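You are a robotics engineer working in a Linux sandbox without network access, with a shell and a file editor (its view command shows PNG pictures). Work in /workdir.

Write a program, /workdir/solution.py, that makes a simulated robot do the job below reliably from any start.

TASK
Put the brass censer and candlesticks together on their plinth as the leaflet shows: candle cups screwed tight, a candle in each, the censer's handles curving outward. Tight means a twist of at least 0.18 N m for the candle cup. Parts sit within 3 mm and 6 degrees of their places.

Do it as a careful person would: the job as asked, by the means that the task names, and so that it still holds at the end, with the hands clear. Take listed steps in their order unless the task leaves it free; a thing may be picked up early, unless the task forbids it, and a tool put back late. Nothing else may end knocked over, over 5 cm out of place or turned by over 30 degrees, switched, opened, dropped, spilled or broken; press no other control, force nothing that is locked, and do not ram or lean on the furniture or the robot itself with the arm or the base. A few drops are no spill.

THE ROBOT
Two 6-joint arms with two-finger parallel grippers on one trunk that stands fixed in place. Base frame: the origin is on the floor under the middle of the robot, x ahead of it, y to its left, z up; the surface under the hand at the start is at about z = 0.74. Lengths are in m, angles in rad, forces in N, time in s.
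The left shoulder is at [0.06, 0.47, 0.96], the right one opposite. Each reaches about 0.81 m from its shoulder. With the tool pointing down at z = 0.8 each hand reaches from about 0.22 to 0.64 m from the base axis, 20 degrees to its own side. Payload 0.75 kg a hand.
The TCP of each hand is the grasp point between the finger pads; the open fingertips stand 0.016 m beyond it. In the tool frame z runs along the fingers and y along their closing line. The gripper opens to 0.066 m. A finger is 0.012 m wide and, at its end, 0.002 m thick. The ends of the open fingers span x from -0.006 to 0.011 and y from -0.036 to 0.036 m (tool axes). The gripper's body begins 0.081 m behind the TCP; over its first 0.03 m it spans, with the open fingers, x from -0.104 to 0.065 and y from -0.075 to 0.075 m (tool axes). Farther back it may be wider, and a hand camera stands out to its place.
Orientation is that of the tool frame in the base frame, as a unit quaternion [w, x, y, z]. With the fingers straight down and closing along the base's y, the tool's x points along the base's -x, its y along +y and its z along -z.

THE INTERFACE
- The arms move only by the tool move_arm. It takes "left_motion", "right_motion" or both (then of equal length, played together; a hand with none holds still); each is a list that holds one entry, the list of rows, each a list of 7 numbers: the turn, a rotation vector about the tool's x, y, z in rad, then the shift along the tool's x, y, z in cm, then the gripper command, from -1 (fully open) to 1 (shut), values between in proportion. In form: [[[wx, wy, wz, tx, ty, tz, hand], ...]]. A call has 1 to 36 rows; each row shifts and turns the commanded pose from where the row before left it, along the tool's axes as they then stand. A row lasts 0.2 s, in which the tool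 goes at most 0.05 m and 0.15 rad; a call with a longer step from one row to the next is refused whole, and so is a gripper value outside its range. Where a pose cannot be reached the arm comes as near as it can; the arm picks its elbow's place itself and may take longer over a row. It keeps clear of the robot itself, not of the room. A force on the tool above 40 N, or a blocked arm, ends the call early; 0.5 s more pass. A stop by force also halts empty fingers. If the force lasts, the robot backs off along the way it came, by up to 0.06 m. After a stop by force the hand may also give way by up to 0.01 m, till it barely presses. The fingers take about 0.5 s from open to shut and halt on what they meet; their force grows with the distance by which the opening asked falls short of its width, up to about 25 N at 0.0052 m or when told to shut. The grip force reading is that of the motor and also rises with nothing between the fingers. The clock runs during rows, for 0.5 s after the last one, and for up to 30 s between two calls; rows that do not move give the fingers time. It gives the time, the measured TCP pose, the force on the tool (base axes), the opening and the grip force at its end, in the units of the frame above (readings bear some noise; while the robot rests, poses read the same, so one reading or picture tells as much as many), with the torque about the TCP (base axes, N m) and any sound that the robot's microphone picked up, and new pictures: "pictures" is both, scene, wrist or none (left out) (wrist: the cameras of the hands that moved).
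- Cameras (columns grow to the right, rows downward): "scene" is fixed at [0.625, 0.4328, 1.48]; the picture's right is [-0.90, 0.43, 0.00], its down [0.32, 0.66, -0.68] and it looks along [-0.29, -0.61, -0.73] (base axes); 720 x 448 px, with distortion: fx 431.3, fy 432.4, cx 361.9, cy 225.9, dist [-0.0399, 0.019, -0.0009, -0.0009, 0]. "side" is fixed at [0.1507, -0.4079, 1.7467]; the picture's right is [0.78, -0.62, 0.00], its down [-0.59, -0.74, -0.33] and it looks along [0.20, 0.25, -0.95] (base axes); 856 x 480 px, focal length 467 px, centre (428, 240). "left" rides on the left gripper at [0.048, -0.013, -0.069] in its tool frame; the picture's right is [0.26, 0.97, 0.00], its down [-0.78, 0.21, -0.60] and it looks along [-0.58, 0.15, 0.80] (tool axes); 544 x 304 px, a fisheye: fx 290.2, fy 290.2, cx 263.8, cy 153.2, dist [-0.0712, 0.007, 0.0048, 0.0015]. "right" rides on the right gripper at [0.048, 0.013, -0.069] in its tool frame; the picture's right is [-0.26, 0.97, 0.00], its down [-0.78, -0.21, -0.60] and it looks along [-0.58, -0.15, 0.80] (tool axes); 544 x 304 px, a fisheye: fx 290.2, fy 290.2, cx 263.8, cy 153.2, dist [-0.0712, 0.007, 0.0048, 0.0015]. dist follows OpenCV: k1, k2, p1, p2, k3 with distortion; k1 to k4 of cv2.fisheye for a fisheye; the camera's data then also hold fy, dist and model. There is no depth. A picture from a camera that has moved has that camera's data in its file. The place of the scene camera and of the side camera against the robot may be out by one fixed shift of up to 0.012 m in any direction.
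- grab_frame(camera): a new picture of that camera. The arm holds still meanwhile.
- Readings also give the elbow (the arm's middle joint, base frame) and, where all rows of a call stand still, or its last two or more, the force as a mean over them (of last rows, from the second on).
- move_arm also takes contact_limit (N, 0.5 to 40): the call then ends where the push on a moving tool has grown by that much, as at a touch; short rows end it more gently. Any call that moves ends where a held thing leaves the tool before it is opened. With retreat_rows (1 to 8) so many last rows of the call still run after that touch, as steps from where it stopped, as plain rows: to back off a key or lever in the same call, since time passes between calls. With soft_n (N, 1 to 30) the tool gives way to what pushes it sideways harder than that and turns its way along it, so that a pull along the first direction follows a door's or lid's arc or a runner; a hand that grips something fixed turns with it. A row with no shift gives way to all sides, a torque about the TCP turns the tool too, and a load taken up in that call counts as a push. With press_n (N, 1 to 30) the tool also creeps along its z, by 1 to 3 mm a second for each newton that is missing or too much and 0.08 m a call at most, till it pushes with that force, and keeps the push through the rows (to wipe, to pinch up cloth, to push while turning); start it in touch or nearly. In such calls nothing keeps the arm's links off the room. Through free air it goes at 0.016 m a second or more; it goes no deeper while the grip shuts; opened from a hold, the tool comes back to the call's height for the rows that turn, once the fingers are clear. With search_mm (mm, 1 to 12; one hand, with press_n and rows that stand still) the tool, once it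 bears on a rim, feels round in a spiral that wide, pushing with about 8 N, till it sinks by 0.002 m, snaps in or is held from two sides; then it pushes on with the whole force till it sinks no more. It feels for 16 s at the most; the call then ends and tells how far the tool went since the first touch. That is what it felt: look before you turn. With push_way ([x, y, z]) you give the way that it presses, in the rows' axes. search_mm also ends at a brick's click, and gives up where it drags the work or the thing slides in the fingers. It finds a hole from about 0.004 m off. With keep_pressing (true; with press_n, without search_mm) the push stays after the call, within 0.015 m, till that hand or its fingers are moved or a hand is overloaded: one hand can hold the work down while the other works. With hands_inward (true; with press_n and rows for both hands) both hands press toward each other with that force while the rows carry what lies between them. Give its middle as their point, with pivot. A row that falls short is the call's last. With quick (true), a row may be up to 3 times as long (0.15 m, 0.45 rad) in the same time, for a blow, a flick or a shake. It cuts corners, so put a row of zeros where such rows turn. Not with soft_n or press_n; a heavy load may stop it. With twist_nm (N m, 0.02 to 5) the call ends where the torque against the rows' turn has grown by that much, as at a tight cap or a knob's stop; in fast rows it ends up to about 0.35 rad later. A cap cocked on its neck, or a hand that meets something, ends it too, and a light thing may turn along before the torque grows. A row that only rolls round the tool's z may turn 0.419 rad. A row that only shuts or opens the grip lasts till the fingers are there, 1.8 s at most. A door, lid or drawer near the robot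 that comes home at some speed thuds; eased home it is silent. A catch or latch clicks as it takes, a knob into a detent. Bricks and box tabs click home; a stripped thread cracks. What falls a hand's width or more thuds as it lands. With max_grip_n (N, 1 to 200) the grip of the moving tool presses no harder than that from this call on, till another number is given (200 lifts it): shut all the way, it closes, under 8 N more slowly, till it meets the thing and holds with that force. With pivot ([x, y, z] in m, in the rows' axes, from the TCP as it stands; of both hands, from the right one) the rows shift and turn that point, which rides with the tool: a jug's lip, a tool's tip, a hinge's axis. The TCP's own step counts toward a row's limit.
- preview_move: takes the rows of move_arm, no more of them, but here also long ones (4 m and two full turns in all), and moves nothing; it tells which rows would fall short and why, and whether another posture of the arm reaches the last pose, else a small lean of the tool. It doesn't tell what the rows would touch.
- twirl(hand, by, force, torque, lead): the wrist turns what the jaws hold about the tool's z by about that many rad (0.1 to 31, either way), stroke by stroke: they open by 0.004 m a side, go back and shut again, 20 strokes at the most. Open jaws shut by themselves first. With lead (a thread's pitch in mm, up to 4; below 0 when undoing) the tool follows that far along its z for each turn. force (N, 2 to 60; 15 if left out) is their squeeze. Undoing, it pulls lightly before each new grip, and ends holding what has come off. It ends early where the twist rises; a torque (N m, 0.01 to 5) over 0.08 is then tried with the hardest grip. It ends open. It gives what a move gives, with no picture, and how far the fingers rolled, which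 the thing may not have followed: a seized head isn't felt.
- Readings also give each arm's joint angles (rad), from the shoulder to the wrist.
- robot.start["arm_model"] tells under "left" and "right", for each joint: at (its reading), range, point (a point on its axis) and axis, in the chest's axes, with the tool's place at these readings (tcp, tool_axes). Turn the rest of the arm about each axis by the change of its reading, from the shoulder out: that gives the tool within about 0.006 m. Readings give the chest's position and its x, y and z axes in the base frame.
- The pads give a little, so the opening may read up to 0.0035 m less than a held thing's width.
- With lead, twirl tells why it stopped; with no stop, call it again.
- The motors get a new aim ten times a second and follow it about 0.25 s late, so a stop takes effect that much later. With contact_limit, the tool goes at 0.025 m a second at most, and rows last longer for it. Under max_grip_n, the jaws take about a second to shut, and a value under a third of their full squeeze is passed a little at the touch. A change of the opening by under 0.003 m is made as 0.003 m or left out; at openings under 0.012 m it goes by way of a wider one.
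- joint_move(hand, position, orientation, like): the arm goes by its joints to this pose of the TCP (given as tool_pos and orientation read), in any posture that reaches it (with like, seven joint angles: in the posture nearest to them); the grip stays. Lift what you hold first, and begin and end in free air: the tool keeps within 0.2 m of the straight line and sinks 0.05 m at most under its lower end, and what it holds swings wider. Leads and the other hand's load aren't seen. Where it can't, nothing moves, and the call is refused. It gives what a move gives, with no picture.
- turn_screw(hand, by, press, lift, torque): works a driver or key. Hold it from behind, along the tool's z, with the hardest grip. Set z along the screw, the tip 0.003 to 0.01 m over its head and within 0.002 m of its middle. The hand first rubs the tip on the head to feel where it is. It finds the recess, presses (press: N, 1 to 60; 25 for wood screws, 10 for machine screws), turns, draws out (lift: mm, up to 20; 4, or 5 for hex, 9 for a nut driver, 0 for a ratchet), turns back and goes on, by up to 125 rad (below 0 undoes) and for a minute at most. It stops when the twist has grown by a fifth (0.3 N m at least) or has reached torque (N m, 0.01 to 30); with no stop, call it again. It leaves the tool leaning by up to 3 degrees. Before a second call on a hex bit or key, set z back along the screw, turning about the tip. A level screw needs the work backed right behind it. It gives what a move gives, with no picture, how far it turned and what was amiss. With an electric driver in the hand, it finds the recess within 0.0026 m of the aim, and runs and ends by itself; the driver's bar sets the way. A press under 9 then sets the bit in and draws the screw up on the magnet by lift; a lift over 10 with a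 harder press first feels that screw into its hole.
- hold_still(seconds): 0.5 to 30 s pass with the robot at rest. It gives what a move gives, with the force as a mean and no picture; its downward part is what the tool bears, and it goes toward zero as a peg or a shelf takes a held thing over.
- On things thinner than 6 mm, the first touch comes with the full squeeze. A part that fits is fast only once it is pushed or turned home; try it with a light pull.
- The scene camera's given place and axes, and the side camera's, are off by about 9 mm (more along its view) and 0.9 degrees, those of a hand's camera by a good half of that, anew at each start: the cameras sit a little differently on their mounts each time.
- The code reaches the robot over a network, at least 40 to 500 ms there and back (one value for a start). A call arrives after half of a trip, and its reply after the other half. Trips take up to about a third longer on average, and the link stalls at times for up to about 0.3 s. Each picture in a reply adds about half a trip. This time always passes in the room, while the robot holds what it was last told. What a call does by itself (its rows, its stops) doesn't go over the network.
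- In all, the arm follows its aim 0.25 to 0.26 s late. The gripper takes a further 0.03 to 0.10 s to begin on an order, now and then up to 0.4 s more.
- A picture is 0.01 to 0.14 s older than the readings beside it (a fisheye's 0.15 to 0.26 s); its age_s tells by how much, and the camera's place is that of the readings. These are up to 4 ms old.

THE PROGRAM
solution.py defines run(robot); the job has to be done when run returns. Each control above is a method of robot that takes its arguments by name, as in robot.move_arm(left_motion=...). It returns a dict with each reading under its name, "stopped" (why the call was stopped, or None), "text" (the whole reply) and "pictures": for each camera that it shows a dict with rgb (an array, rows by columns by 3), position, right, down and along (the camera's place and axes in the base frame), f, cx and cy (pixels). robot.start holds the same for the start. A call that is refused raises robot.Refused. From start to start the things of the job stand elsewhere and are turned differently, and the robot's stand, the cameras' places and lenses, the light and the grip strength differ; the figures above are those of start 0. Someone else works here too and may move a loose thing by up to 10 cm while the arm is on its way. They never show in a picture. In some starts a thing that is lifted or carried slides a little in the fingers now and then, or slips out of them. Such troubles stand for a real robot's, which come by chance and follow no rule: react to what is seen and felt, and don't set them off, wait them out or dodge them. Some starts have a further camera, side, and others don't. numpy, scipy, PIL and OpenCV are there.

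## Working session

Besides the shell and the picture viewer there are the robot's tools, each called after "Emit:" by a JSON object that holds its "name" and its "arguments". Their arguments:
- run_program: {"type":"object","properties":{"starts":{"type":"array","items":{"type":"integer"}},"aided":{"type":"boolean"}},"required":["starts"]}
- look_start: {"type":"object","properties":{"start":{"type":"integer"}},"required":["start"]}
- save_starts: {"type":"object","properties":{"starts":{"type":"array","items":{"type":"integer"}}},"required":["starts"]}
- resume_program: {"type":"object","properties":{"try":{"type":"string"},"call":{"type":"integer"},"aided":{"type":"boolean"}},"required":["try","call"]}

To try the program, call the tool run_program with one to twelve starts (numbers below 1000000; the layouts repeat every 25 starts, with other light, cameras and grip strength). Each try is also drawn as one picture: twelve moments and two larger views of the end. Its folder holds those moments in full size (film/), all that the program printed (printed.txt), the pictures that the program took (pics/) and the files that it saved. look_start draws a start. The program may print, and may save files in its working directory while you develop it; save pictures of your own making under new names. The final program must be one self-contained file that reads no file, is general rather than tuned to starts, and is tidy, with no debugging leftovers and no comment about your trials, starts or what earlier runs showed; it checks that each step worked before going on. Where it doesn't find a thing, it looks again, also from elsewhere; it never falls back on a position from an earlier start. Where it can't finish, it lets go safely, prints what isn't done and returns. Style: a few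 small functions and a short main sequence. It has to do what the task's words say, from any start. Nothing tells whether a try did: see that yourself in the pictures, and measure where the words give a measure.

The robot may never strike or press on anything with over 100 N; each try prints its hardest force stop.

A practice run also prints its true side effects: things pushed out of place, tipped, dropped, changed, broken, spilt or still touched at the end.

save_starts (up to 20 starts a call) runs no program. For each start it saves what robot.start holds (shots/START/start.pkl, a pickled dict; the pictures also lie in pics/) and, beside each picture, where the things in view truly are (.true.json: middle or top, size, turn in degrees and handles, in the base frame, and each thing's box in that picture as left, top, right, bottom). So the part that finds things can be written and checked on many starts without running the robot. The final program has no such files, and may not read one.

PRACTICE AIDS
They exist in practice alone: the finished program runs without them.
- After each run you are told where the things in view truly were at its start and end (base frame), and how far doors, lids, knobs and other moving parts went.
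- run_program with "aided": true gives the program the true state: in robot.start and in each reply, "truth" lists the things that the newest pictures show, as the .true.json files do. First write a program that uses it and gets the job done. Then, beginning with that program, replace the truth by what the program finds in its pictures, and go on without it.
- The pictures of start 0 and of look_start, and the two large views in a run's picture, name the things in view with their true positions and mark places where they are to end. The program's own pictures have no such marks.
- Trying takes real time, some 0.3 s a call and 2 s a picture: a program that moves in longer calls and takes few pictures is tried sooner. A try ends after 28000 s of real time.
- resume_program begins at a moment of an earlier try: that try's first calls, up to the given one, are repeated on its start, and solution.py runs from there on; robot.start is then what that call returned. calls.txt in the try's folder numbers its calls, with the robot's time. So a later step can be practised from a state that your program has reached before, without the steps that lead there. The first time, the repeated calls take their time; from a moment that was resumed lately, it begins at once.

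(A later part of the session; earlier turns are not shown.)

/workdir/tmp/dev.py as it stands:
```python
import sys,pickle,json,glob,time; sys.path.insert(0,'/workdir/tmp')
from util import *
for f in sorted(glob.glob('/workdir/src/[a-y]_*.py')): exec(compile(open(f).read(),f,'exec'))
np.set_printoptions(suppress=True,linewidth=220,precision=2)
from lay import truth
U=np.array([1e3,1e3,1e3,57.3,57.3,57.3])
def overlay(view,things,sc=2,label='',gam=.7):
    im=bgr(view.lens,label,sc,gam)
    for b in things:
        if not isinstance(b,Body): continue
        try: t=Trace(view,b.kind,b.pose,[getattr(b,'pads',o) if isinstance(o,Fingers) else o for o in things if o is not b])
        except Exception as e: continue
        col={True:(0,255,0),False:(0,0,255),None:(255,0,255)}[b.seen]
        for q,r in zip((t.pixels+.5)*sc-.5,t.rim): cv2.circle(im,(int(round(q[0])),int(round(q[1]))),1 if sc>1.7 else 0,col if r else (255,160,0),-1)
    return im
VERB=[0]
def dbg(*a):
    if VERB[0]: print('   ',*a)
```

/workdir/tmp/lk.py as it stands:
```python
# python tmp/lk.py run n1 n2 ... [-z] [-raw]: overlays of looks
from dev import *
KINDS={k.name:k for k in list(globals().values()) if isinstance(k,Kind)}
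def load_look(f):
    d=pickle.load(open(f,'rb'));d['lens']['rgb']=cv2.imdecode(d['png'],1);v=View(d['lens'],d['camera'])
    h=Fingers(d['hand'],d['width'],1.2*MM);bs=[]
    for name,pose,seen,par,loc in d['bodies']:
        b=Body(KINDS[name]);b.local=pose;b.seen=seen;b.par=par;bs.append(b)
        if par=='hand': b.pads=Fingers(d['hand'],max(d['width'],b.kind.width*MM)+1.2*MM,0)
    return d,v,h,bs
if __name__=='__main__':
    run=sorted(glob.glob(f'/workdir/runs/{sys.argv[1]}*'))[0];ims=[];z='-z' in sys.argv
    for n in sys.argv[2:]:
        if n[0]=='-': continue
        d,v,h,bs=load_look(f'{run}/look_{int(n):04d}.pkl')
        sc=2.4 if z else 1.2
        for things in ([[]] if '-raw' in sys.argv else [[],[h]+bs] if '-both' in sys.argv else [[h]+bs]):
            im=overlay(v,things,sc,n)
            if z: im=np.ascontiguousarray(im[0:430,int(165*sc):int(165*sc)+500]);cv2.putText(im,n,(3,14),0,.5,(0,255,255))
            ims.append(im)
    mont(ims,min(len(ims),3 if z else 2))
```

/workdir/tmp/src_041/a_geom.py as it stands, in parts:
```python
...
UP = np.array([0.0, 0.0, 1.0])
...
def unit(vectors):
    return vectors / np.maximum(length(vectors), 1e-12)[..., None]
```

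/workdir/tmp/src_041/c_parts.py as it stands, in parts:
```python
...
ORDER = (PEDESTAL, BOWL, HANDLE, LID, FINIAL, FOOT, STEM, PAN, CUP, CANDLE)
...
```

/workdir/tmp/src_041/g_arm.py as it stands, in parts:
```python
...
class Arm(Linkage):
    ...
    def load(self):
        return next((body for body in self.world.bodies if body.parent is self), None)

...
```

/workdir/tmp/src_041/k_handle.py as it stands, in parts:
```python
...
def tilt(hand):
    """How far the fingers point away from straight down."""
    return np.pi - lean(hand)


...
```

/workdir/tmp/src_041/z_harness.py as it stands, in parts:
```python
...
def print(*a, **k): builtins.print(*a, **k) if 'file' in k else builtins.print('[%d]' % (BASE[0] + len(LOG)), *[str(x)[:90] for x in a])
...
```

Emit:
{"name": "run_program", "arguments": {"starts": [237,238,239,240,241,242,243,244,245,246,247,248]}}

```text
start 237: the program ran to its end; ended at 3250 s after 1581 calls; force stops 0; side effects: none; picture: runs/041_start237/film.png
truly, at the start (base frame, m): rosewood plinth middle [0.478, -0.214, 0.753], turned -71.0 degrees; candlestick foot middle [0.326, 0.185, 0.796], turned -93.0 degrees; candlestick stem middle [0.502, 0.2, 0.772], turned -93.0 degrees; drip pan middle [0.409, 0.181, 0.75], turned -93.0 degrees; red candle middle [0.547, 0.148, 0.777], turned -93.0 degrees; candlestick foot middle [0.32, 0.076, 0.796], turned -93.0 degrees; candlestick stem middle [0.493, 0.041, 0.772], turned -93.0 degrees; drip pan middle [0.403, 0.071, 0.75], turned -93.0 degrees; red candle middle [0.544, 0.088, 0.777], turned -93.0 degrees; censer pedestal middle [0.315, -0.516, 0.767], turned 174.0 degrees; censer bowl middle [0.394, -0.618, 0.769], turned -166.0 degrees; censer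 handle middle [0.415, -0.467, 0.776], turned -85.0 degrees; censer handle middle [0.474, -0.462, 0.776], turned -85.0 degrees; censer lid middle [0.524, -0.486, 0.765], turned 178.0 degrees; lotus bud finial middle [0.518, -0.621, 0.76], turned 14.0 degrees; candle cup middle [0.484, 0.146, 0.758], turned -93.0 degrees
truly, at the end (base frame, m): rosewood plinth middle [0.479, -0.213, 0.753], turned -71.0 degrees; candlestick foot middle [0.515, -0.319, 0.812], turned 108.0 degrees; candlestick stem middle [0.515, -0.319, 0.815], turned -125.0 degrees; drip pan middle [0.516, -0.319, 0.849], turned -104.0 degrees; red candle middle [0.515, -0.319, 0.898], turned 121.0 degrees; candlestick foot middle [0.443, -0.107, 0.812], turned -72.0 degrees; candlestick stem middle [0.443, -0.107, 0.815], turned 114.0 degrees; drip pan middle [0.443, -0.107, 0.849], turned -31.0 degrees; red candle middle [0.443, -0.107, 0.898], turned -117.0 degrees; censer pedestal middle [0.479, -0.213, 0.783], turned -71.0 degrees; censer bowl middle [0.478, -0.213, 0.819], turned -71.0 degrees; censer handle middle [0.463, -0.168, 0.844], turned 109.0 degrees; censer handle middle [0.493, -0.258, 0.844], turned -71.0 degrees; censer lid middle [0.478, -0.213, 0.859], turned -164.0 degrees; lotus bud finial middle [0.477, -0.214, 0.885], turned 63.0 degrees; candle cup middle [0.515, -0.319, 0.867], turned 131.0 degrees
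the pedestal does not sit in its place

start 238: the program ran to its end; ended at 3015 s after 1640 calls; force stops 0; side effects: none; picture: runs/041_start238/film.png
truly, at the start (base frame, m): rosewood plinth middle [0.431, -0.175, 0.753], turned -10.0 degrees; candlestick foot middle [0.325, 0.165, 0.796], turned -90.0 degrees; candlestick stem middle [0.5, 0.19, 0.772], turned -90.0 degrees; drip pan middle [0.408, 0.165, 0.75], turned -90.0 degrees; red candle middle [0.548, 0.14, 0.777], turned -90.0 degrees; candlestick foot middle [0.325, 0.055, 0.796], turned -90.0 degrees; candlestick stem middle [0.5, 0.03, 0.772], turned -90.0 degrees; drip pan middle [0.408, 0.055, 0.75], turned -90.0 degrees; red candle middle [0.548, 0.08, 0.777], turned -90.0 degrees; censer pedestal middle [0.297, -0.459, 0.767], turned 116.0 degrees; censer bowl middle [0.402, -0.586, 0.769], turned -72.0 degrees; censer handle middle [0.402, -0.452, 0.776], turned -87.0 degrees; censer handle middle [0.462, -0.449, 0.776], turned -87.0 degrees; censer lid middle [0.492, -0.549, 0.765], turned -87.0 degrees; lotus bud finial middle [0.291, -0.558, 0.76], turned -138.0 degrees; candle cup middle [0.485, 0.135, 0.758], turned -90.0 degrees
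truly, at the end (base frame, m): rosewood plinth middle [0.431, -0.175, 0.753], turned -10.0 degrees; candlestick foot middle [0.542, -0.194, 0.812], turned -11.0 degrees; candlestick stem middle [0.542, -0.194, 0.815], turned 73.0 degrees; drip pan middle [0.542, -0.194, 0.849], turned 124.0 degrees; red candle middle [0.542, -0.194, 0.898], turned -100.0 degrees; candlestick foot middle [0.321, -0.156, 0.812], turned 80.0 degrees; candlestick stem middle [0.32, -0.157, 0.815], turned -47.0 degrees; drip pan middle [0.32, -0.157, 0.849], turned -130.0 degrees; red candle middle [0.32, -0.157, 0.898], turned -9.0 degrees; censer pedestal middle [0.431, -0.175, 0.783], turned 170.0 degrees; censer bowl middle [0.431, -0.176, 0.819], turned -9.0 degrees; censer handle middle [0.384, -0.168, 0.844], turned 171.0 degrees; censer handle middle [0.478, -0.184, 0.844], turned -9.0 degrees; censer lid middle [0.431, -0.176, 0.859], turned -39.0 degrees; lotus bud finial middle [0.431, -0.177, 0.885], turned -57.0 degrees; candle cup middle [0.542, -0.194, 0.867], turned -150.0 degrees
the candlestick foot does not sit in its place
the drip pan has left the fingers

start 239: the program ran to its end; ended at 3439 s after 1629 calls; force stops 0; side effects: none; picture: runs/041_start239/film.png
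truly, at the start (base frame, m): rosewood plinth middle [0.468, -0.211, 0.753], turned -149.0 degrees; candlestick foot middle [0.325, 0.165, 0.796], turned -90.0 degrees; candlestick stem middle [0.5, 0.19, 0.772], turned -90.0 degrees; drip pan middle [0.408, 0.165, 0.75], turned -90.0 degrees; red candle middle [0.548, 0.14, 0.777], turned -90.0 degrees; candlestick foot middle [0.325, 0.055, 0.796], turned -90.0 degrees; candlestick stem middle [0.5, 0.03, 0.772], turned -90.0 degrees; drip pan middle [0.408, 0.055, 0.75], turned -90.0 degrees; red candle middle [0.548, 0.08, 0.777], turned -90.0 degrees; censer pedestal middle [0.33, -0.455, 0.767], turned -90.0 degrees; censer bowl middle [0.4, -0.55, 0.769], turned -90.0 degrees; censer handle middle [0.42, -0.448, 0.776], turned -90.0 degrees; censer handle middle [0.48, -0.448, 0.776], turned -90.0 degrees; censer lid middle [0.492, -0.524, 0.765], turned -157.0 degrees; lotus bud finial middle [0.307, -0.6, 0.76], turned 9.0 degrees; candle cup middle [0.485, 0.135, 0.758], turned -90.0 degrees
truly, at the end (base frame, m): rosewood plinth middle [0.469, -0.211, 0.753], turned -149.0 degrees; candlestick foot middle [0.373, -0.269, 0.812], turned 120.0 degrees; candlestick stem middle [0.373, -0.269, 0.815], turned -85.0 degrees; drip pan middle [0.373, -0.269, 0.849], turned -121.0 degrees; red candle middle [0.374, -0.269, 0.898], turned -30.0 degrees; candlestick foot middle [0.565, -0.153, 0.812], turned -60.0 degrees; candlestick stem middle [0.565, -0.153, 0.815], turned -111.0 degrees; drip pan middle [0.565, -0.153, 0.849], turned -165.0 degrees; red candle middle [0.564, -0.153, 0.898], turned -135.0 degrees; censer pedestal middle [0.469, -0.211, 0.783], turned -149.0 degrees; censer bowl middle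 [0.468, -0.211, 0.819], turned 31.0 degrees; censer handle middle [0.427, -0.236, 0.844], turned -149.0 degrees; censer handle middle [0.509, -0.187, 0.844], turned 31.0 degrees; censer lid middle [0.468, -0.212, 0.859], turned -127.0 degrees; lotus bud finial middle [0.468, -0.212, 0.885], turned 55.0 degrees; candle cup middle [0.373, -0.269, 0.867], turned -157.0 degrees
the pedestal does not sit in its place
the right arm was stopped in row 7 (right hand): the held thing left the tool; the commanded pose is now the measured one

start 240: the program ran to its end; ended at 2909 s after 1406 calls; force stops 0; side effects: none; picture: runs/041_start240/film.png
truly, at the start (base frame, m): rosewood plinth middle [0.438, -0.189, 0.753], turned 98.0 degrees; candlestick foot middle [0.318, 0.175, 0.796], turned -90.0 degrees; candlestick stem middle [0.493, 0.201, 0.772], turned -90.0 degrees; drip pan middle [0.401, 0.176, 0.75], turned -90.0 degrees; red candle middle [0.542, 0.151, 0.777], turned -90.0 degrees; candlestick foot middle [0.319, 0.065, 0.796], turned -90.0 degrees; candlestick stem middle [0.494, 0.041, 0.772], turned -90.0 degrees; drip pan middle [0.402, 0.066, 0.75], turned -90.0 degrees; red candle middle [0.542, 0.091, 0.777], turned -90.0 degrees; censer pedestal middle [0.335, -0.465, 0.767], turned -108.0 degrees; censer bowl middle [0.395, -0.598, 0.769], turned 11.0 degrees; censer handle middle [0.405, -0.451, 0.776], turned -91.0 degrees; censer handle middle [0.465, -0.451, 0.776], turned -91.0 degrees; censer lid middle [0.505, -0.561, 0.765], turned 94.0 degrees; lotus bud finial middle [0.313, -0.559, 0.76], turned 135.0 degrees; candle cup middle [0.479, 0.146, 0.758], turned -90.0 degrees
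truly, at the end (base frame, m): rosewood plinth middle [0.439, -0.188, 0.753], turned 98.0 degrees; candlestick foot middle [0.455, -0.3, 0.812], turned 99.0 degrees; candlestick stem middle [0.456, -0.3, 0.815], turned -135.0 degrees; drip pan middle [0.456, -0.3, 0.849], turned -155.0 degrees; red candle middle [0.455, -0.3, 0.898], turned -156.0 degrees; candlestick foot middle [0.423, -0.078, 0.812], turned -83.0 degrees; candlestick stem middle [0.422, -0.077, 0.815], turned 128.0 degrees; drip pan middle [0.422, -0.077, 0.849], turned 173.0 degrees; red candle middle [0.422, -0.077, 0.898], turned -95.0 degrees; censer pedestal middle [0.439, -0.189, 0.783], turned -81.0 degrees; censer bowl middle [0.438, -0.189, 0.819], turned 99.0 degrees; censer handle middle [0.431, -0.142, 0.844], turned 99.0 degrees; censer handle middle [0.446, -0.236, 0.844], turned -81.0 degrees; censer lid middle [0.439, -0.19, 0.859], turned 147.0 degrees; lotus bud finial middle [0.438, -0.19, 0.885], turned -112.0 degrees; candle cup middle [0.455, -0.3, 0.867], turned 142.0 degrees

start 241: the program ran to its end; ended at 3341 s after 1392 calls; force stops 0; side effects: none; picture: runs/041_start241/film.png
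truly, at the start (base frame, m): rosewood plinth middle [0.44, -0.195, 0.753], turned 147.0 degrees; candlestick foot middle [0.325, 0.165, 0.796], turned -90.0 degrees; candlestick stem middle [0.5, 0.19, 0.772], turned -90.0 degrees; drip pan middle [0.408, 0.165, 0.75], turned -90.0 degrees; red candle middle [0.548, 0.14, 0.777], turned -90.0 degrees; candlestick foot middle [0.325, 0.055, 0.796], turned -90.0 degrees; candlestick stem middle [0.5, 0.03, 0.772], turned -90.0 degrees; drip pan middle [0.408, 0.055, 0.75], turned -90.0 degrees; red candle middle [0.548, 0.08, 0.777], turned -90.0 degrees; censer pedestal middle [0.33, -0.455, 0.767], turned -90.0 degrees; censer bowl middle [0.4, -0.55, 0.769], turned -90.0 degrees; censer handle middle [0.42, -0.448, 0.776], turned -90.0 degrees; censer handle middle [0.48, -0.448, 0.776], turned -90.0 degrees; censer lid middle [0.484, -0.589, 0.765], turned -178.0 degrees; lotus bud finial middle [0.337, -0.612, 0.76], turned 80.0 degrees; candle cup middle [0.485, 0.135, 0.758], turned -90.0 degrees
truly, at the end (base frame, m): rosewood plinth middle [0.44, -0.195, 0.753], turned 147.0 degrees; candlestick foot middle [0.534, -0.256, 0.812], turned 146.0 degrees; candlestick stem middle [0.534, -0.255, 0.815], turned -87.0 degrees; drip pan middle [0.534, -0.255, 0.849], turned -20.0 degrees; red candle middle [0.535, -0.256, 0.898], turned -48.0 degrees; candlestick foot middle [0.347, -0.133, 0.812], turned -124.0 degrees; candlestick stem middle [0.347, -0.133, 0.815], turned 153.0 degrees; drip pan middle [0.347, -0.133, 0.849], turned 26.0 degrees; red candle middle [0.347, -0.134, 0.898], turned -93.0 degrees; censer pedestal middle [0.44, -0.195, 0.783], turned -33.0 degrees; censer bowl middle [0.439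, -0.195, 0.819], turned -34.0 degrees; censer handle middle [0.4, -0.168, 0.844], turned 146.0 degrees; censer handle middle [0.479, -0.221, 0.844], turned -34.0 degrees; censer lid middle [0.439, -0.195, 0.859], turned -124.0 degrees; lotus bud finial middle [0.439, -0.195, 0.885], turned 165.0 degrees; candle cup middle [0.534, -0.256, 0.867], turned -54.0 degrees

start 242: the program ran to its end; ended at 2692 s after 1482 calls; force stops 0; side effects: none; picture: runs/041_start242/film.png
truly, at the start (base frame, m): rosewood plinth middle [0.424, -0.211, 0.753], turned 52.0 degrees; candlestick foot middle [0.325, 0.165, 0.796], turned -90.0 degrees; candlestick stem middle [0.5, 0.19, 0.772], turned -90.0 degrees; drip pan middle [0.408, 0.165, 0.75], turned -90.0 degrees; red candle middle [0.548, 0.14, 0.777], turned -90.0 degrees; candlestick foot middle [0.325, 0.055, 0.796], turned -90.0 degrees; candlestick stem middle [0.5, 0.03, 0.772], turned -90.0 degrees; drip pan middle [0.408, 0.055, 0.75], turned -90.0 degrees; red candle middle [0.548, 0.08, 0.777], turned -90.0 degrees; censer pedestal middle [0.334, -0.464, 0.767], turned -90.0 degrees; censer bowl middle [0.396, -0.586, 0.769], turned 53.0 degrees; censer handle middle [0.423, -0.456, 0.776], turned -90.0 degrees; censer handle middle [0.483, -0.456, 0.776], turned -90.0 degrees; censer lid middle [0.507, -0.523, 0.765], turned -148.0 degrees; lotus bud finial middle [0.301, -0.56, 0.76], turned -152.0 degrees; candle cup middle [0.485, 0.135, 0.758], turned -90.0 degrees
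truly, at the end (base frame, m): rosewood plinth middle [0.424, -0.211, 0.753], turned 52.0 degrees; candlestick foot middle [0.356, -0.3, 0.812], turned 141.0 degrees; candlestick stem middle [0.355, -0.299, 0.815], turned 179.0 degrees; drip pan middle [0.355, -0.3, 0.849], turned -174.0 degrees; red candle middle [0.356, -0.299, 0.898], turned -52.0 degrees; candlestick foot middle [0.493, -0.123, 0.812], turned 142.0 degrees; candlestick stem middle [0.493, -0.123, 0.815], turned 58.0 degrees; drip pan middle [0.493, -0.123, 0.849], turned -128.0 degrees; red candle middle [0.493, -0.123, 0.898], turned -128.0 degrees; censer pedestal middle [0.423, -0.211, 0.783], turned -128.0 degrees; censer bowl middle [0.423, -0.211, 0.819], turned 51.0 degrees; censer handle middle [0.453, -0.174, 0.844], turned 51.0 degrees; censer handle middle [0.393, -0.248, 0.844], turned -129.0 degrees; censer lid middle [0.423, -0.212, 0.859], turned -109.0 degrees; lotus bud finial middle [0.422, -0.212, 0.885], turned -114.0 degrees; candle cup middle [0.356, -0.3, 0.867], turned 136.0 degrees

start 243: the program ran to its end; ended at 3250 s after 1580 calls; force stops 0; side effects: none; picture: runs/041_start243/film.png
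truly, at the start (base frame, m): rosewood plinth middle [0.418, -0.233, 0.753], turned -37.0 degrees; candlestick foot middle [0.275, 0.115, 0.796], turned -90.0 degrees; candlestick stem middle [0.45, 0.14, 0.772], turned -90.0 degrees; drip pan middle [0.358, 0.115, 0.75], turned -90.0 degrees; red candle middle [0.498, 0.09, 0.777], turned -90.0 degrees; candlestick foot middle [0.275, 0.005, 0.796], turned -90.0 degrees; candlestick stem middle [0.45, -0.02, 0.772], turned -90.0 degrees; drip pan middle [0.358, 0.005, 0.75], turned -90.0 degrees; red candle middle [0.498, 0.03, 0.777], turned -90.0 degrees; censer pedestal middle [0.28, -0.505, 0.767], turned -90.0 degrees; censer bowl middle [0.367, -0.632, 0.769], turned 179.0 degrees; censer handle middle [0.37, -0.498, 0.776], turned -90.0 degrees; censer handle middle [0.43, -0.498, 0.776], turned -90.0 degrees; censer lid middle [0.455, -0.6, 0.765], turned -90.0 degrees; lotus bud finial middle [0.455, -0.666, 0.76], turned 80.0 degrees; candle cup middle [0.435, 0.085, 0.758], turned -90.0 degrees
truly, at the end (base frame, m): rosewood plinth middle [0.418, -0.233, 0.753], turned -37.0 degrees; candlestick foot middle [0.507, -0.301, 0.812], turned -128.0 degrees; candlestick stem middle [0.507, -0.301, 0.815], turned 1.0 degrees; drip pan middle [0.507, -0.301, 0.849], turned -143.0 degrees; red candle middle [0.508, -0.301, 0.898], turned -142.0 degrees; candlestick foot middle [0.329, -0.165, 0.812], turned -37.0 degrees; candlestick stem middle [0.329, -0.166, 0.815], turned -178.0 degrees; drip pan middle [0.329, -0.166, 0.849], turned -53.0 degrees; red candle middle [0.328, -0.166, 0.898], turned -112.0 degrees; censer pedestal middle [0.417, -0.233, 0.783], turned -37.0 degrees; censer bowl middle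 [0.417, -0.233, 0.819], turned -37.0 degrees; censer handle middle [0.379, -0.205, 0.844], turned 143.0 degrees; censer handle middle [0.455, -0.262, 0.844], turned -37.0 degrees; censer lid middle [0.416, -0.233, 0.859], turned -53.0 degrees; lotus bud finial middle [0.416, -0.234, 0.885], turned 148.0 degrees; candle cup middle [0.507, -0.301, 0.867], turned 164.0 degrees
the pedestal does not sit in its place

start 244: the program ran to its end; ended at 2840 s after 1427 calls; force stops 0; side effects: none; picture: runs/041_start244/film.png
truly, at the start (base frame, m): rosewood plinth middle [0.339, -0.187, 0.753], turned -91.0 degrees; candlestick foot middle [0.325, 0.165, 0.796], turned -90.0 degrees; candlestick stem middle [0.5, 0.19, 0.772], turned -90.0 degrees; drip pan middle [0.408, 0.165, 0.75], turned -90.0 degrees; red candle middle [0.548, 0.14, 0.777], turned -90.0 degrees; candlestick foot middle [0.325, 0.055, 0.796], turned -90.0 degrees; candlestick stem middle [0.5, 0.03, 0.772], turned -90.0 degrees; drip pan middle [0.408, 0.055, 0.75], turned -90.0 degrees; red candle middle [0.548, 0.08, 0.777], turned -90.0 degrees; censer pedestal middle [0.529, -0.468, 0.767], turned -87.0 degrees; censer bowl middle [0.398, -0.566, 0.769], turned -7.0 degrees; censer handle middle [0.42, -0.448, 0.776], turned -90.0 degrees; censer handle middle [0.48, -0.448, 0.776], turned -90.0 degrees; censer lid middle [0.505, -0.55, 0.765], turned -90.0 degrees; lotus bud finial middle [0.304, -0.53, 0.76], turned 0.0 degrees; candle cup middle [0.485, 0.135, 0.758], turned -90.0 degrees
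truly, at the end (base frame, m): rosewood plinth middle [0.338, -0.188, 0.753], turned -91.0 degrees; candlestick foot middle [0.336, -0.299, 0.812], turned 178.0 degrees; candlestick stem middle [0.336, -0.299, 0.815], turned -78.0 degrees; drip pan middle [0.336, -0.299, 0.849], turned -107.0 degrees; red candle middle [0.336, -0.3, 0.898], turned -136.0 degrees; candlestick foot middle [0.34, -0.076, 0.812], turned 89.0 degrees; candlestick stem middle [0.34, -0.076, 0.815], turned 164.0 degrees; drip pan middle [0.34, -0.076, 0.849], turned -107.0 degrees; red candle middle [0.339, -0.076, 0.898], turned 149.0 degrees; censer pedestal middle [0.338, -0.188, 0.783], turned -91.0 degrees; censer bowl middle [0.337, -0.188, 0.819], turned 89.0 degrees; censer handle middle [0.338, -0.14, 0.844], turned 89.0 degrees; censer handle middle [0.336, -0.236, 0.844], turned -91.0 degrees; censer lid middle [0.337, -0.188, 0.859], turned -30.0 degrees; lotus bud finial middle [0.337, -0.189, 0.885], turned 89.0 degrees; candle cup middle [0.336, -0.299, 0.867], turned -167.0 degrees

start 245: the program ran to its end; ended at 2650 s after 1402 calls; force stops 0; side effects: none; picture: runs/041_start245/film.png
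truly, at the start (base frame, m): rosewood plinth middle [0.439, -0.257, 0.753], turned 105.0 degrees; candlestick foot middle [0.275, 0.115, 0.796], turned -90.0 degrees; candlestick stem middle [0.45, 0.14, 0.772], turned -90.0 degrees; drip pan middle [0.358, 0.115, 0.75], turned -90.0 degrees; red candle middle [0.498, 0.09, 0.777], turned -90.0 degrees; candlestick foot middle [0.275, 0.005, 0.796], turned -90.0 degrees; candlestick stem middle [0.45, -0.02, 0.772], turned -90.0 degrees; drip pan middle [0.358, 0.005, 0.75], turned -90.0 degrees; red candle middle [0.498, 0.03, 0.777], turned -90.0 degrees; censer pedestal middle [0.28, -0.505, 0.767], turned -90.0 degrees; censer bowl middle [0.35, -0.6, 0.769], turned -90.0 degrees; censer handle middle [0.37, -0.498, 0.776], turned -90.0 degrees; censer handle middle [0.43, -0.498, 0.776], turned -90.0 degrees; censer lid middle [0.445, -0.57, 0.765], turned -99.0 degrees; lotus bud finial middle [0.285, -0.643, 0.76], turned -103.0 degrees; candle cup middle [0.435, 0.085, 0.758], turned -90.0 degrees
truly, at the end (base frame, m): rosewood plinth middle [0.439, -0.257, 0.753], turned 105.0 degrees; candlestick foot middle [0.467, -0.366, 0.812], turned -166.0 degrees; candlestick stem middle [0.468, -0.366, 0.815], turned -39.0 degrees; drip pan middle [0.468, -0.366, 0.849], turned 178.0 degrees; red candle middle [0.467, -0.366, 0.898], turned -165.0 degrees; candlestick foot middle [0.411, -0.149, 0.812], turned -76.0 degrees; candlestick stem middle [0.411, -0.149, 0.815], turned 177.0 degrees; drip pan middle [0.411, -0.149, 0.849], turned -76.0 degrees; red candle middle [0.412, -0.149, 0.898], turned -104.0 degrees; censer pedestal middle [0.439, -0.258, 0.783], turned -76.0 degrees; censer bowl middle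 [0.439, -0.257, 0.819], turned -76.0 degrees; censer handle middle [0.427, -0.211, 0.844], turned 104.0 degrees; censer handle middle [0.45, -0.304, 0.844], turned -76.0 degrees; censer lid middle [0.438, -0.258, 0.859], turned -66.0 degrees; lotus bud finial middle [0.438, -0.258, 0.885], turned -45.0 degrees; candle cup middle [0.467, -0.366, 0.867], turned 175.0 degrees

start 246: the program ran to its end; ended at 3241 s after 1510 calls; force stops 0; side effects: none; picture: runs/041_start246/film.png
truly, at the start (base frame, m): rosewood plinth middle [0.471, -0.197, 0.753], turned -44.0 degrees; candlestick foot middle [0.325, 0.165, 0.796], turned -90.0 degrees; candlestick stem middle [0.5, 0.19, 0.772], turned -90.0 degrees; drip pan middle [0.408, 0.165, 0.75], turned -90.0 degrees; red candle middle [0.548, 0.14, 0.777], turned -90.0 degrees; candlestick foot middle [0.325, 0.055, 0.796], turned -90.0 degrees; candlestick stem middle [0.5, 0.03, 0.772], turned -90.0 degrees; drip pan middle [0.408, 0.055, 0.75], turned -90.0 degrees; red candle middle [0.548, 0.08, 0.777], turned -90.0 degrees; censer pedestal middle [0.306, -0.502, 0.767], turned 170.0 degrees; censer bowl middle [0.384, -0.553, 0.769], turned -95.0 degrees; censer handle middle [0.412, -0.453, 0.776], turned -95.0 degrees; censer handle middle [0.472, -0.459, 0.776], turned -95.0 degrees; censer lid middle [0.496, -0.604, 0.765], turned 89.0 degrees; lotus bud finial middle [0.304, -0.595, 0.76], turned -48.0 degrees; candle cup middle [0.485, 0.135, 0.758], turned -90.0 degrees
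truly, at the end (base frame, m): rosewood plinth middle [0.471, -0.196, 0.753], turned -44.0 degrees; candlestick foot middle [0.551, -0.275, 0.812], turned 135.0 degrees; candlestick stem middle [0.552, -0.274, 0.815], turned -38.0 degrees; drip pan middle [0.551, -0.274, 0.849], turned 148.0 degrees; red candle middle [0.551, -0.275, 0.898], turned -30.0 degrees; candlestick foot middle [0.391, -0.117, 0.812], turned 45.0 degrees; candlestick stem middle [0.391, -0.117, 0.815], turned 163.0 degrees; drip pan middle [0.391, -0.117, 0.849], turned -75.0 degrees; red candle middle [0.391, -0.118, 0.898], turned -124.0 degrees; censer pedestal middle [0.471, -0.197, 0.783], turned 136.0 degrees; censer bowl middle [0.471, -0.197, 0.819], turned -46.0 degrees; censer handle middle [0.437, -0.163, 0.844], turned 134.0 degrees; censer handle middle [0.504, -0.231, 0.844], turned -46.0 degrees; censer lid middle [0.471, -0.198, 0.859], turned 150.0 degrees; lotus bud finial middle [0.471, -0.198, 0.885], turned 34.0 degrees; candle cup middle [0.551, -0.275, 0.867], turned 126.0 degrees
the finial is not where it was
the candlestick foot does not sit in its place

start 247: the program ran to its end; ended at 2889 s after 1412 calls; force stops 0; side effects: none; picture: runs/041_start247/film.png
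truly, at the start (base frame, m): rosewood plinth middle [0.365, -0.191, 0.753], turned -75.0 degrees; candlestick foot middle [0.32, 0.181, 0.796], turned -91.0 degrees; candlestick stem middle [0.495, 0.202, 0.772], turned -91.0 degrees; drip pan middle [0.403, 0.179, 0.75], turned -91.0 degrees; red candle middle [0.542, 0.151, 0.777], turned -91.0 degrees; candlestick foot middle [0.317, 0.071, 0.796], turned -91.0 degrees; candlestick stem middle [0.492, 0.042, 0.772], turned -91.0 degrees; drip pan middle [0.4, 0.069, 0.75], turned -91.0 degrees; red candle middle [0.541, 0.091, 0.777], turned -91.0 degrees; censer pedestal middle [0.329, -0.464, 0.767], turned -88.0 degrees; censer bowl middle [0.406, -0.586, 0.769], turned -60.0 degrees; censer handle middle [0.418, -0.454, 0.776], turned -88.0 degrees; censer handle middle [0.478, -0.452, 0.776], turned -88.0 degrees; censer lid middle [0.507, -0.553, 0.765], turned -88.0 degrees; lotus bud finial middle [0.327, -0.6, 0.76], turned -158.0 degrees; candle cup middle [0.479, 0.147, 0.758], turned -91.0 degrees
truly, at the end (base frame, m): rosewood plinth middle [0.365, -0.191, 0.753], turned -76.0 degrees; candlestick foot middle [0.393, -0.299, 0.812], turned -166.0 degrees; candlestick stem middle [0.393, -0.3, 0.815], turned -72.0 degrees; drip pan middle [0.393, -0.3, 0.849], turned -114.0 degrees; red candle middle [0.393, -0.3, 0.898], turned -167.0 degrees; candlestick foot middle [0.337, -0.082, 0.812], turned -76.0 degrees; candlestick stem middle [0.338, -0.082, 0.815], turned -159.0 degrees; drip pan middle [0.338, -0.082, 0.849], turned -123.0 degrees; red candle middle [0.337, -0.082, 0.898], turned -134.0 degrees; censer pedestal middle [0.365, -0.192, 0.783], turned -76.0 degrees; censer bowl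 middle [0.365, -0.192, 0.819], turned -76.0 degrees; censer handle middle [0.352, -0.145, 0.844], turned 104.0 degrees; censer handle middle [0.376, -0.238, 0.844], turned -76.0 degrees; censer lid middle [0.364, -0.192, 0.859], turned -30.0 degrees; lotus bud finial middle [0.364, -0.193, 0.885], turned -69.0 degrees; candle cup middle [0.393, -0.299, 0.867], turned -141.0 degrees

start 248: the program ran to its end; ended at 3009 s after 1538 calls; force stops 0; side effects: none; picture: runs/041_start248/film.png
truly, at the start (base frame, m): rosewood plinth middle [0.456, -0.224, 0.753], turned 7.0 degrees; candlestick foot middle [0.325, 0.165, 0.796], turned -90.0 degrees; candlestick stem middle [0.5, 0.19, 0.772], turned -90.0 degrees; drip pan middle [0.408, 0.165, 0.75], turned -90.0 degrees; red candle middle [0.548, 0.14, 0.777], turned -90.0 degrees; candlestick foot middle [0.325, 0.055, 0.796], turned -90.0 degrees; candlestick stem middle [0.5, 0.03, 0.772], turned -90.0 degrees; drip pan middle [0.408, 0.055, 0.75], turned -90.0 degrees; red candle middle [0.548, 0.08, 0.777], turned -90.0 degrees; censer pedestal middle [0.283, -0.471, 0.767], turned -93.0 degrees; censer bowl middle [0.348, -0.569, 0.769], turned 78.0 degrees; censer handle middle [0.399, -0.456, 0.776], turned -96.0 degrees; censer handle middle [0.459, -0.462, 0.776], turned -96.0 degrees; censer lid middle [0.445, -0.564, 0.765], turned 48.0 degrees; lotus bud finial middle [0.335, -0.49, 0.76], turned 62.0 degrees; candle cup middle [0.485, 0.135, 0.758], turned -90.0 degrees
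truly, at the end (base frame, m): rosewood plinth middle [0.456, -0.224, 0.753], turned 7.0 degrees; candlestick foot middle [0.568, -0.211, 0.812], turned -174.0 degrees; candlestick stem middle [0.567, -0.21, 0.815], turned -169.0 degrees; drip pan middle [0.567, -0.21, 0.849], turned -23.0 degrees; red candle middle [0.567, -0.211, 0.898], turned 83.0 degrees; candlestick foot middle [0.345, -0.237, 0.812], turned 96.0 degrees; candlestick stem middle [0.345, -0.237, 0.815], turned 102.0 degrees; drip pan middle [0.345, -0.238, 0.849], turned 155.0 degrees; red candle middle [0.345, -0.238, 0.898], turned 112.0 degrees; censer pedestal middle [0.456, -0.225, 0.783], turned 7.0 degrees; censer bowl middle [0.456, -0.225, 0.819], turned -173.0 degrees; censer handle middle [0.408, -0.231, 0.844], turned -173.0 degrees; censer handle middle [0.503, -0.219, 0.844], turned 7.0 degrees; censer lid middle [0.455, -0.226, 0.859], turned 112.0 degrees; lotus bud finial middle [0.455, -0.226, 0.885], turned 84.0 degrees; candle cup middle [0.568, -0.211, 0.867], turned 35.0 degrees
the handle has left the fingers
```

```bash
cd /workdir; cmp solution.py tmp/final_041.py && echo same; ls runs/041_start239 runs/041_start239/film; head -5 runs/041_start239/calls.txt; grep -v -E "move_arm$|joint_move$" runs/041_start239/calls.txt | cut -c1-170 | head -30; cat tmp/pm.py
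cd tmp; cat > ends.py <<'EOF'
import cv2, glob, numpy as np
ims=[]
for r in sorted(glob.glob('/workdir/runs/041_*')):
    im=cv2.imread(r+'/film.png'); 
    f=sorted(glob.glob(r+'/film/*'))
    g=[x for x in f if 'scene' in x] or f
    im=cv2.imread(g[-1]); h,w=im.shape[:2]
    im=cv2.resize(im[int(.15*h):int(.75*h),int(.17*w):int(.67*w)],(480,360),interpolation=cv2.INTER_CUBIC)
    cv2.putText(im,r[-3:],(4,18),0,.6,(0,255,255),2); ims.append(im); print(g[-1],w,h)
cv2.imwrite('a.png',np.vstack([np.hstack(ims[i:i+4]) for i in range(0,12,4)]))
EOF
python ends.py
```

```text
same
runs/041_start239:
calls.txt
film
film.png
pics
printed.txt
solution.py

runs/041_start239/film:
00_0s.png
01_59s.png
02_182s.png
03_283s.png
04_558s.png
05_851s.png
06_1164s.png
07_1431s.png
08_1958s.png
09_2433s.png
10_3155s.png
11_3439s.png
1 0.9 s joint_move
2 4.4 s move_arm
3 5.4 s joint_move
4 7.7 s move_arm
5 8.7 s move_arm
"""pm.py RUN t0 t1 [count]: montage of the program's own pictures between two robot times"""
import sys,glob,json,cv2,numpy as np
run=sorted(glob.glob('/workdir/runs/%s*'%sys.argv[1]))[0]
fs=sorted(glob.glob(run+'/pics/*_right.png')+glob.glob(run+'/pics/*_left.png'),key=lambda f:int(f.split('/')[-1].split('_')[0]))
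a,b=int(sys.argv[2]),int(sys.argv[3]);n=int(sys.argv[4]) if len(sys.argv)>4 else 20
fs=[f for f in fs if a<=int(f.split('/')[-1].split('_')[0])<=b]
fs=[fs[i] for i in sorted(set(np.linspace(0,len(fs)-1,n).astype(int)))]
cols=int(sys.argv[5]) if len(sys.argv)>5 else 5
ims=[]
for f in fs:
    im=cv2.resize(cv2.imread(f),(1600//cols,int(1600//cols*304/544)),interpolation=cv2.INTER_AREA);cv2.putText(im,f.split('/')[-1][:-4],(3,14),0,.5,(0,255,255),1);ims.append(im)
while len(ims)%cols: ims.append(ims[0]*0)
cv2.imwrite('/workdir/tmp/a.png',np.vstack([np.hstack(ims[i:i+cols]) for i in range(0,len(ims),cols)]))
/workdir/runs/041_start237/film/11_3250s.png 640 400
/workdir/runs/041_start238/film/11_3015s.png 640 400
/workdir/runs/041_start239/film/11_3439s.png 640 400
/workdir/runs/041_start240/film/11_2909s.png 640 400
/workdir/runs/041_start241/film/11_3341s.png 640 400
/workdir/runs/041_start242/film/11_2692s.png 640 400
/workdir/runs/041_start243/film/11_3250s.png 640 400
/workdir/runs/041_start244/film/11_2840s.png 640 400
/workdir/runs/041_start245/film/11_2650s.png 640 400
/workdir/runs/041_start246/film/11_3241s.png 640 400
/workdir/runs/041_start247/film/11_2889s.png 640 400
/workdir/runs/041_start248/film/11_3009s.png 640 400
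```

View /workdir/tmp/a.png

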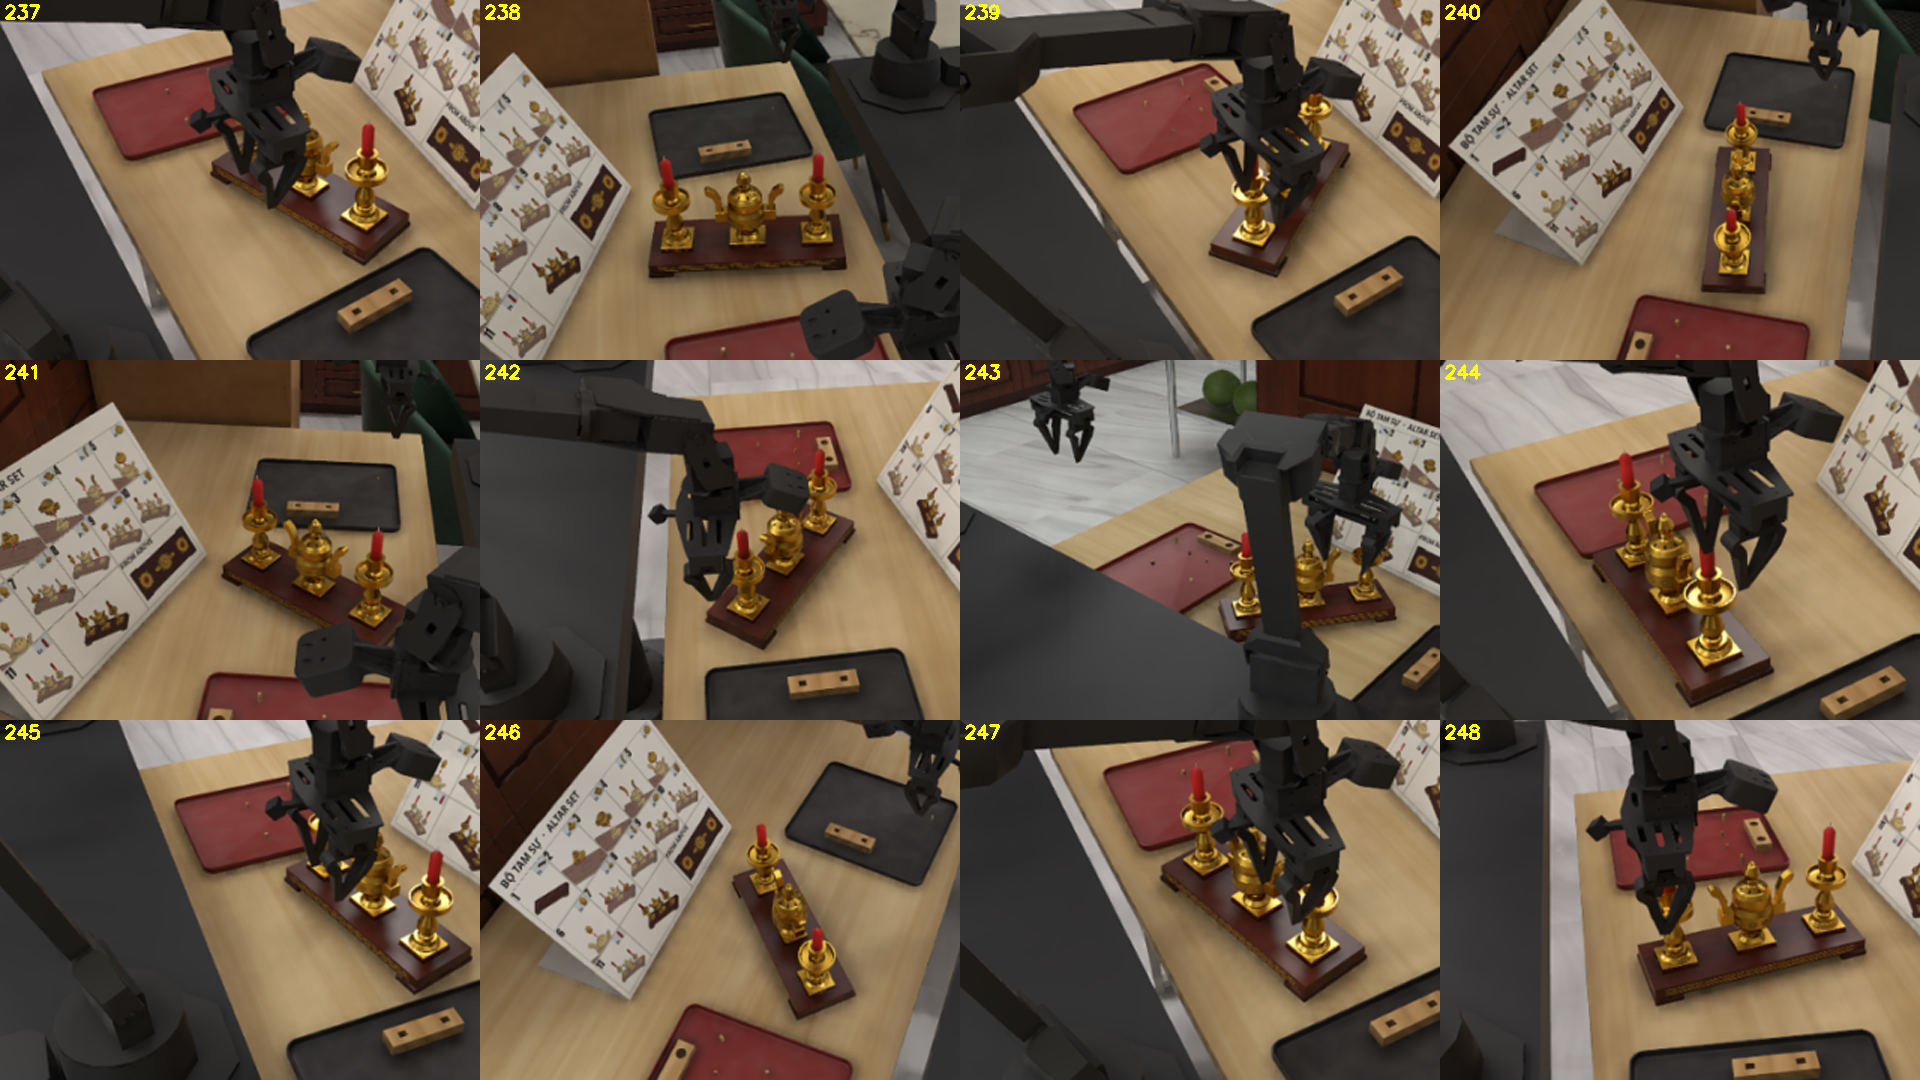

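```bash
cd /workdir/tmp; cat ../runs/041_start239/printed.txt; for r in 237 239 243; do python pm.py 041_start$r 135 215 18 6; cp a.png a$r.png; done; python -c "
import cv2,numpy as np
cv2.imwrite('a.png',np.vstack([cv2.imread('a%d.png'%r) for r in (237,239,243)]))"
```

```text
the pedestal does not sit in its place
the right arm was stopped in row 7 (right hand): the held thing left the tool; the commanded pose is now the measured one
```

View /workdir/tmp/a.png

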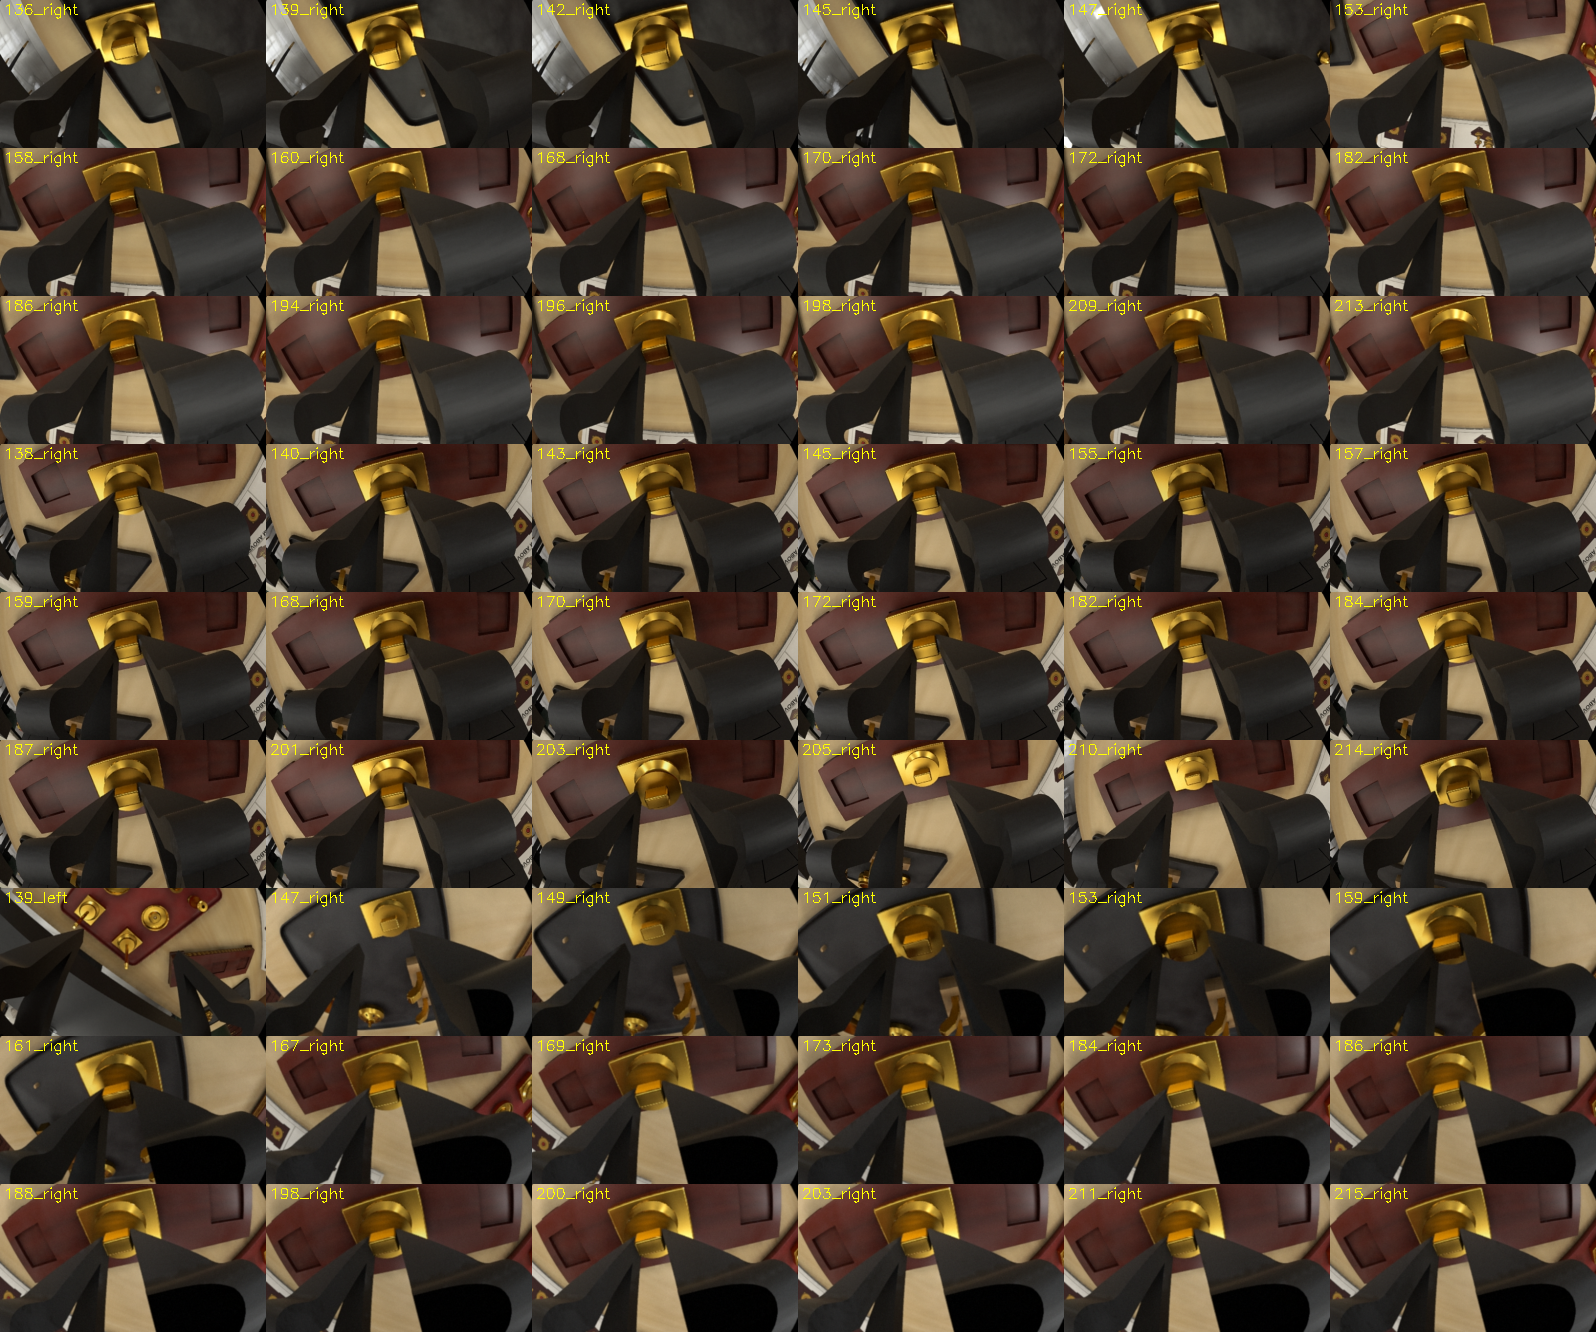

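```bash
cd /workdir/tmp; cat > bias.py <<'EOF'
from lk import *
import re
rows={k.name:[] for k in ORDER}
for run in [r for r in sorted(glob.glob('/workdir/runs/0[23]*')) if int(r.split('/')[-1][:3])>=27]:
    try: txt=open(run+'/dbg.txt').read()
    except: continue
    L=txt.splitlines()
    for i,l in enumerate(L):
        m=re.match(r'\[(\d+)\] left ([a-z ]+) (True) \[(.*?)\] ([\d.]+)',l)
        if not m or 'TROUBLE' in ''.join(L[i+1:i+2]): continue
        for j in range(i,max(0,i-8),-1):
            q=re.match(r'\[(\d+)\] lowered %s (\d+) \[(.*?)\]'%m[2],L[j])
            if q:
                d=pickle.load(open(run+'/look_%04d.pkl'%int(q[1]),'rb'));h=d['hand']
                if tilt(h)>0.2: break
                x=unit(h[:3,0]*[1,1,0]);R=np.array([x,np.cross(UP,x),UP])
                rows[m[2]].append(np.r_[R@np.array(q[3].split(),float)[:3],R@np.array(m[4].split(),float),int(q[2])]);break
for k,a in rows.items():
    if a:
        a=np.array(a);print('%-17s'%k,len(a),'in hand',np.median(a[:,:3],0),a[:,:3].std(0),'left',np.median(a[:,3:6],0),a[:,3:6].std(0),'tries',np.bincount(a[:,6].astype(int)))
EOF
python bias.py
```

```text
pedestal          50 in hand [-0.77  0.5  -1.4 ] [0.56 0.62 2.07] left [-0.99  0.46 -1.81] [0.59 0.39 1.06] tries [20 15  4  7  0  2  0  0  1  0  0  0  0  1]
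bowl              50 in hand [ 0.89 -0.08  0.57] [0.86 0.68 1.13] left [ 0.87 -0.08  0.35] [0.82 0.63 1.12] tries [38  7  2  0  2  1]
handle            86 in hand [-0.07 -0.01 -0.91] [0.61 0.98 1.22] left [-0.35  0.29 -0.03] [0.6  0.77 1.02] tries [73 11  2]
lid               48 in hand [ 1.12 -0.04  0.01] [0.54 0.4  0.81] left [ 1.12 -0.18  0.05] [0.45 0.36 0.79] tries [46  1  1]
candlestick foot  73 in hand [ 0.2  -0.13  0.9 ] [0.58 0.75 0.99] left [ 0.22 -0.03  1.14] [0.49 0.53 0.86] tries [56  6  5  3  0  0  1  0  0  1  1]
stem              62 in hand [-0.05  0.05  0.86] [0.75 0.64 0.72] left [-0.01 -0.06  1.25] [0.49 0.54 0.6 ] tries [56  6]
drip pan          46 in hand [-0.77  0.03  1.46] [0.78 0.57 0.89] left [-0.64 -0.    1.52] [0.62 0.39 0.76] tries [41  4  1]
candle            42 in hand [ 0.21 -0.05  1.35] [0.72 0.61 0.99] left [ 0.49 -0.05  1.19] [0.74 0.62 0.87] tries [35  6  0  0  0  1]
```

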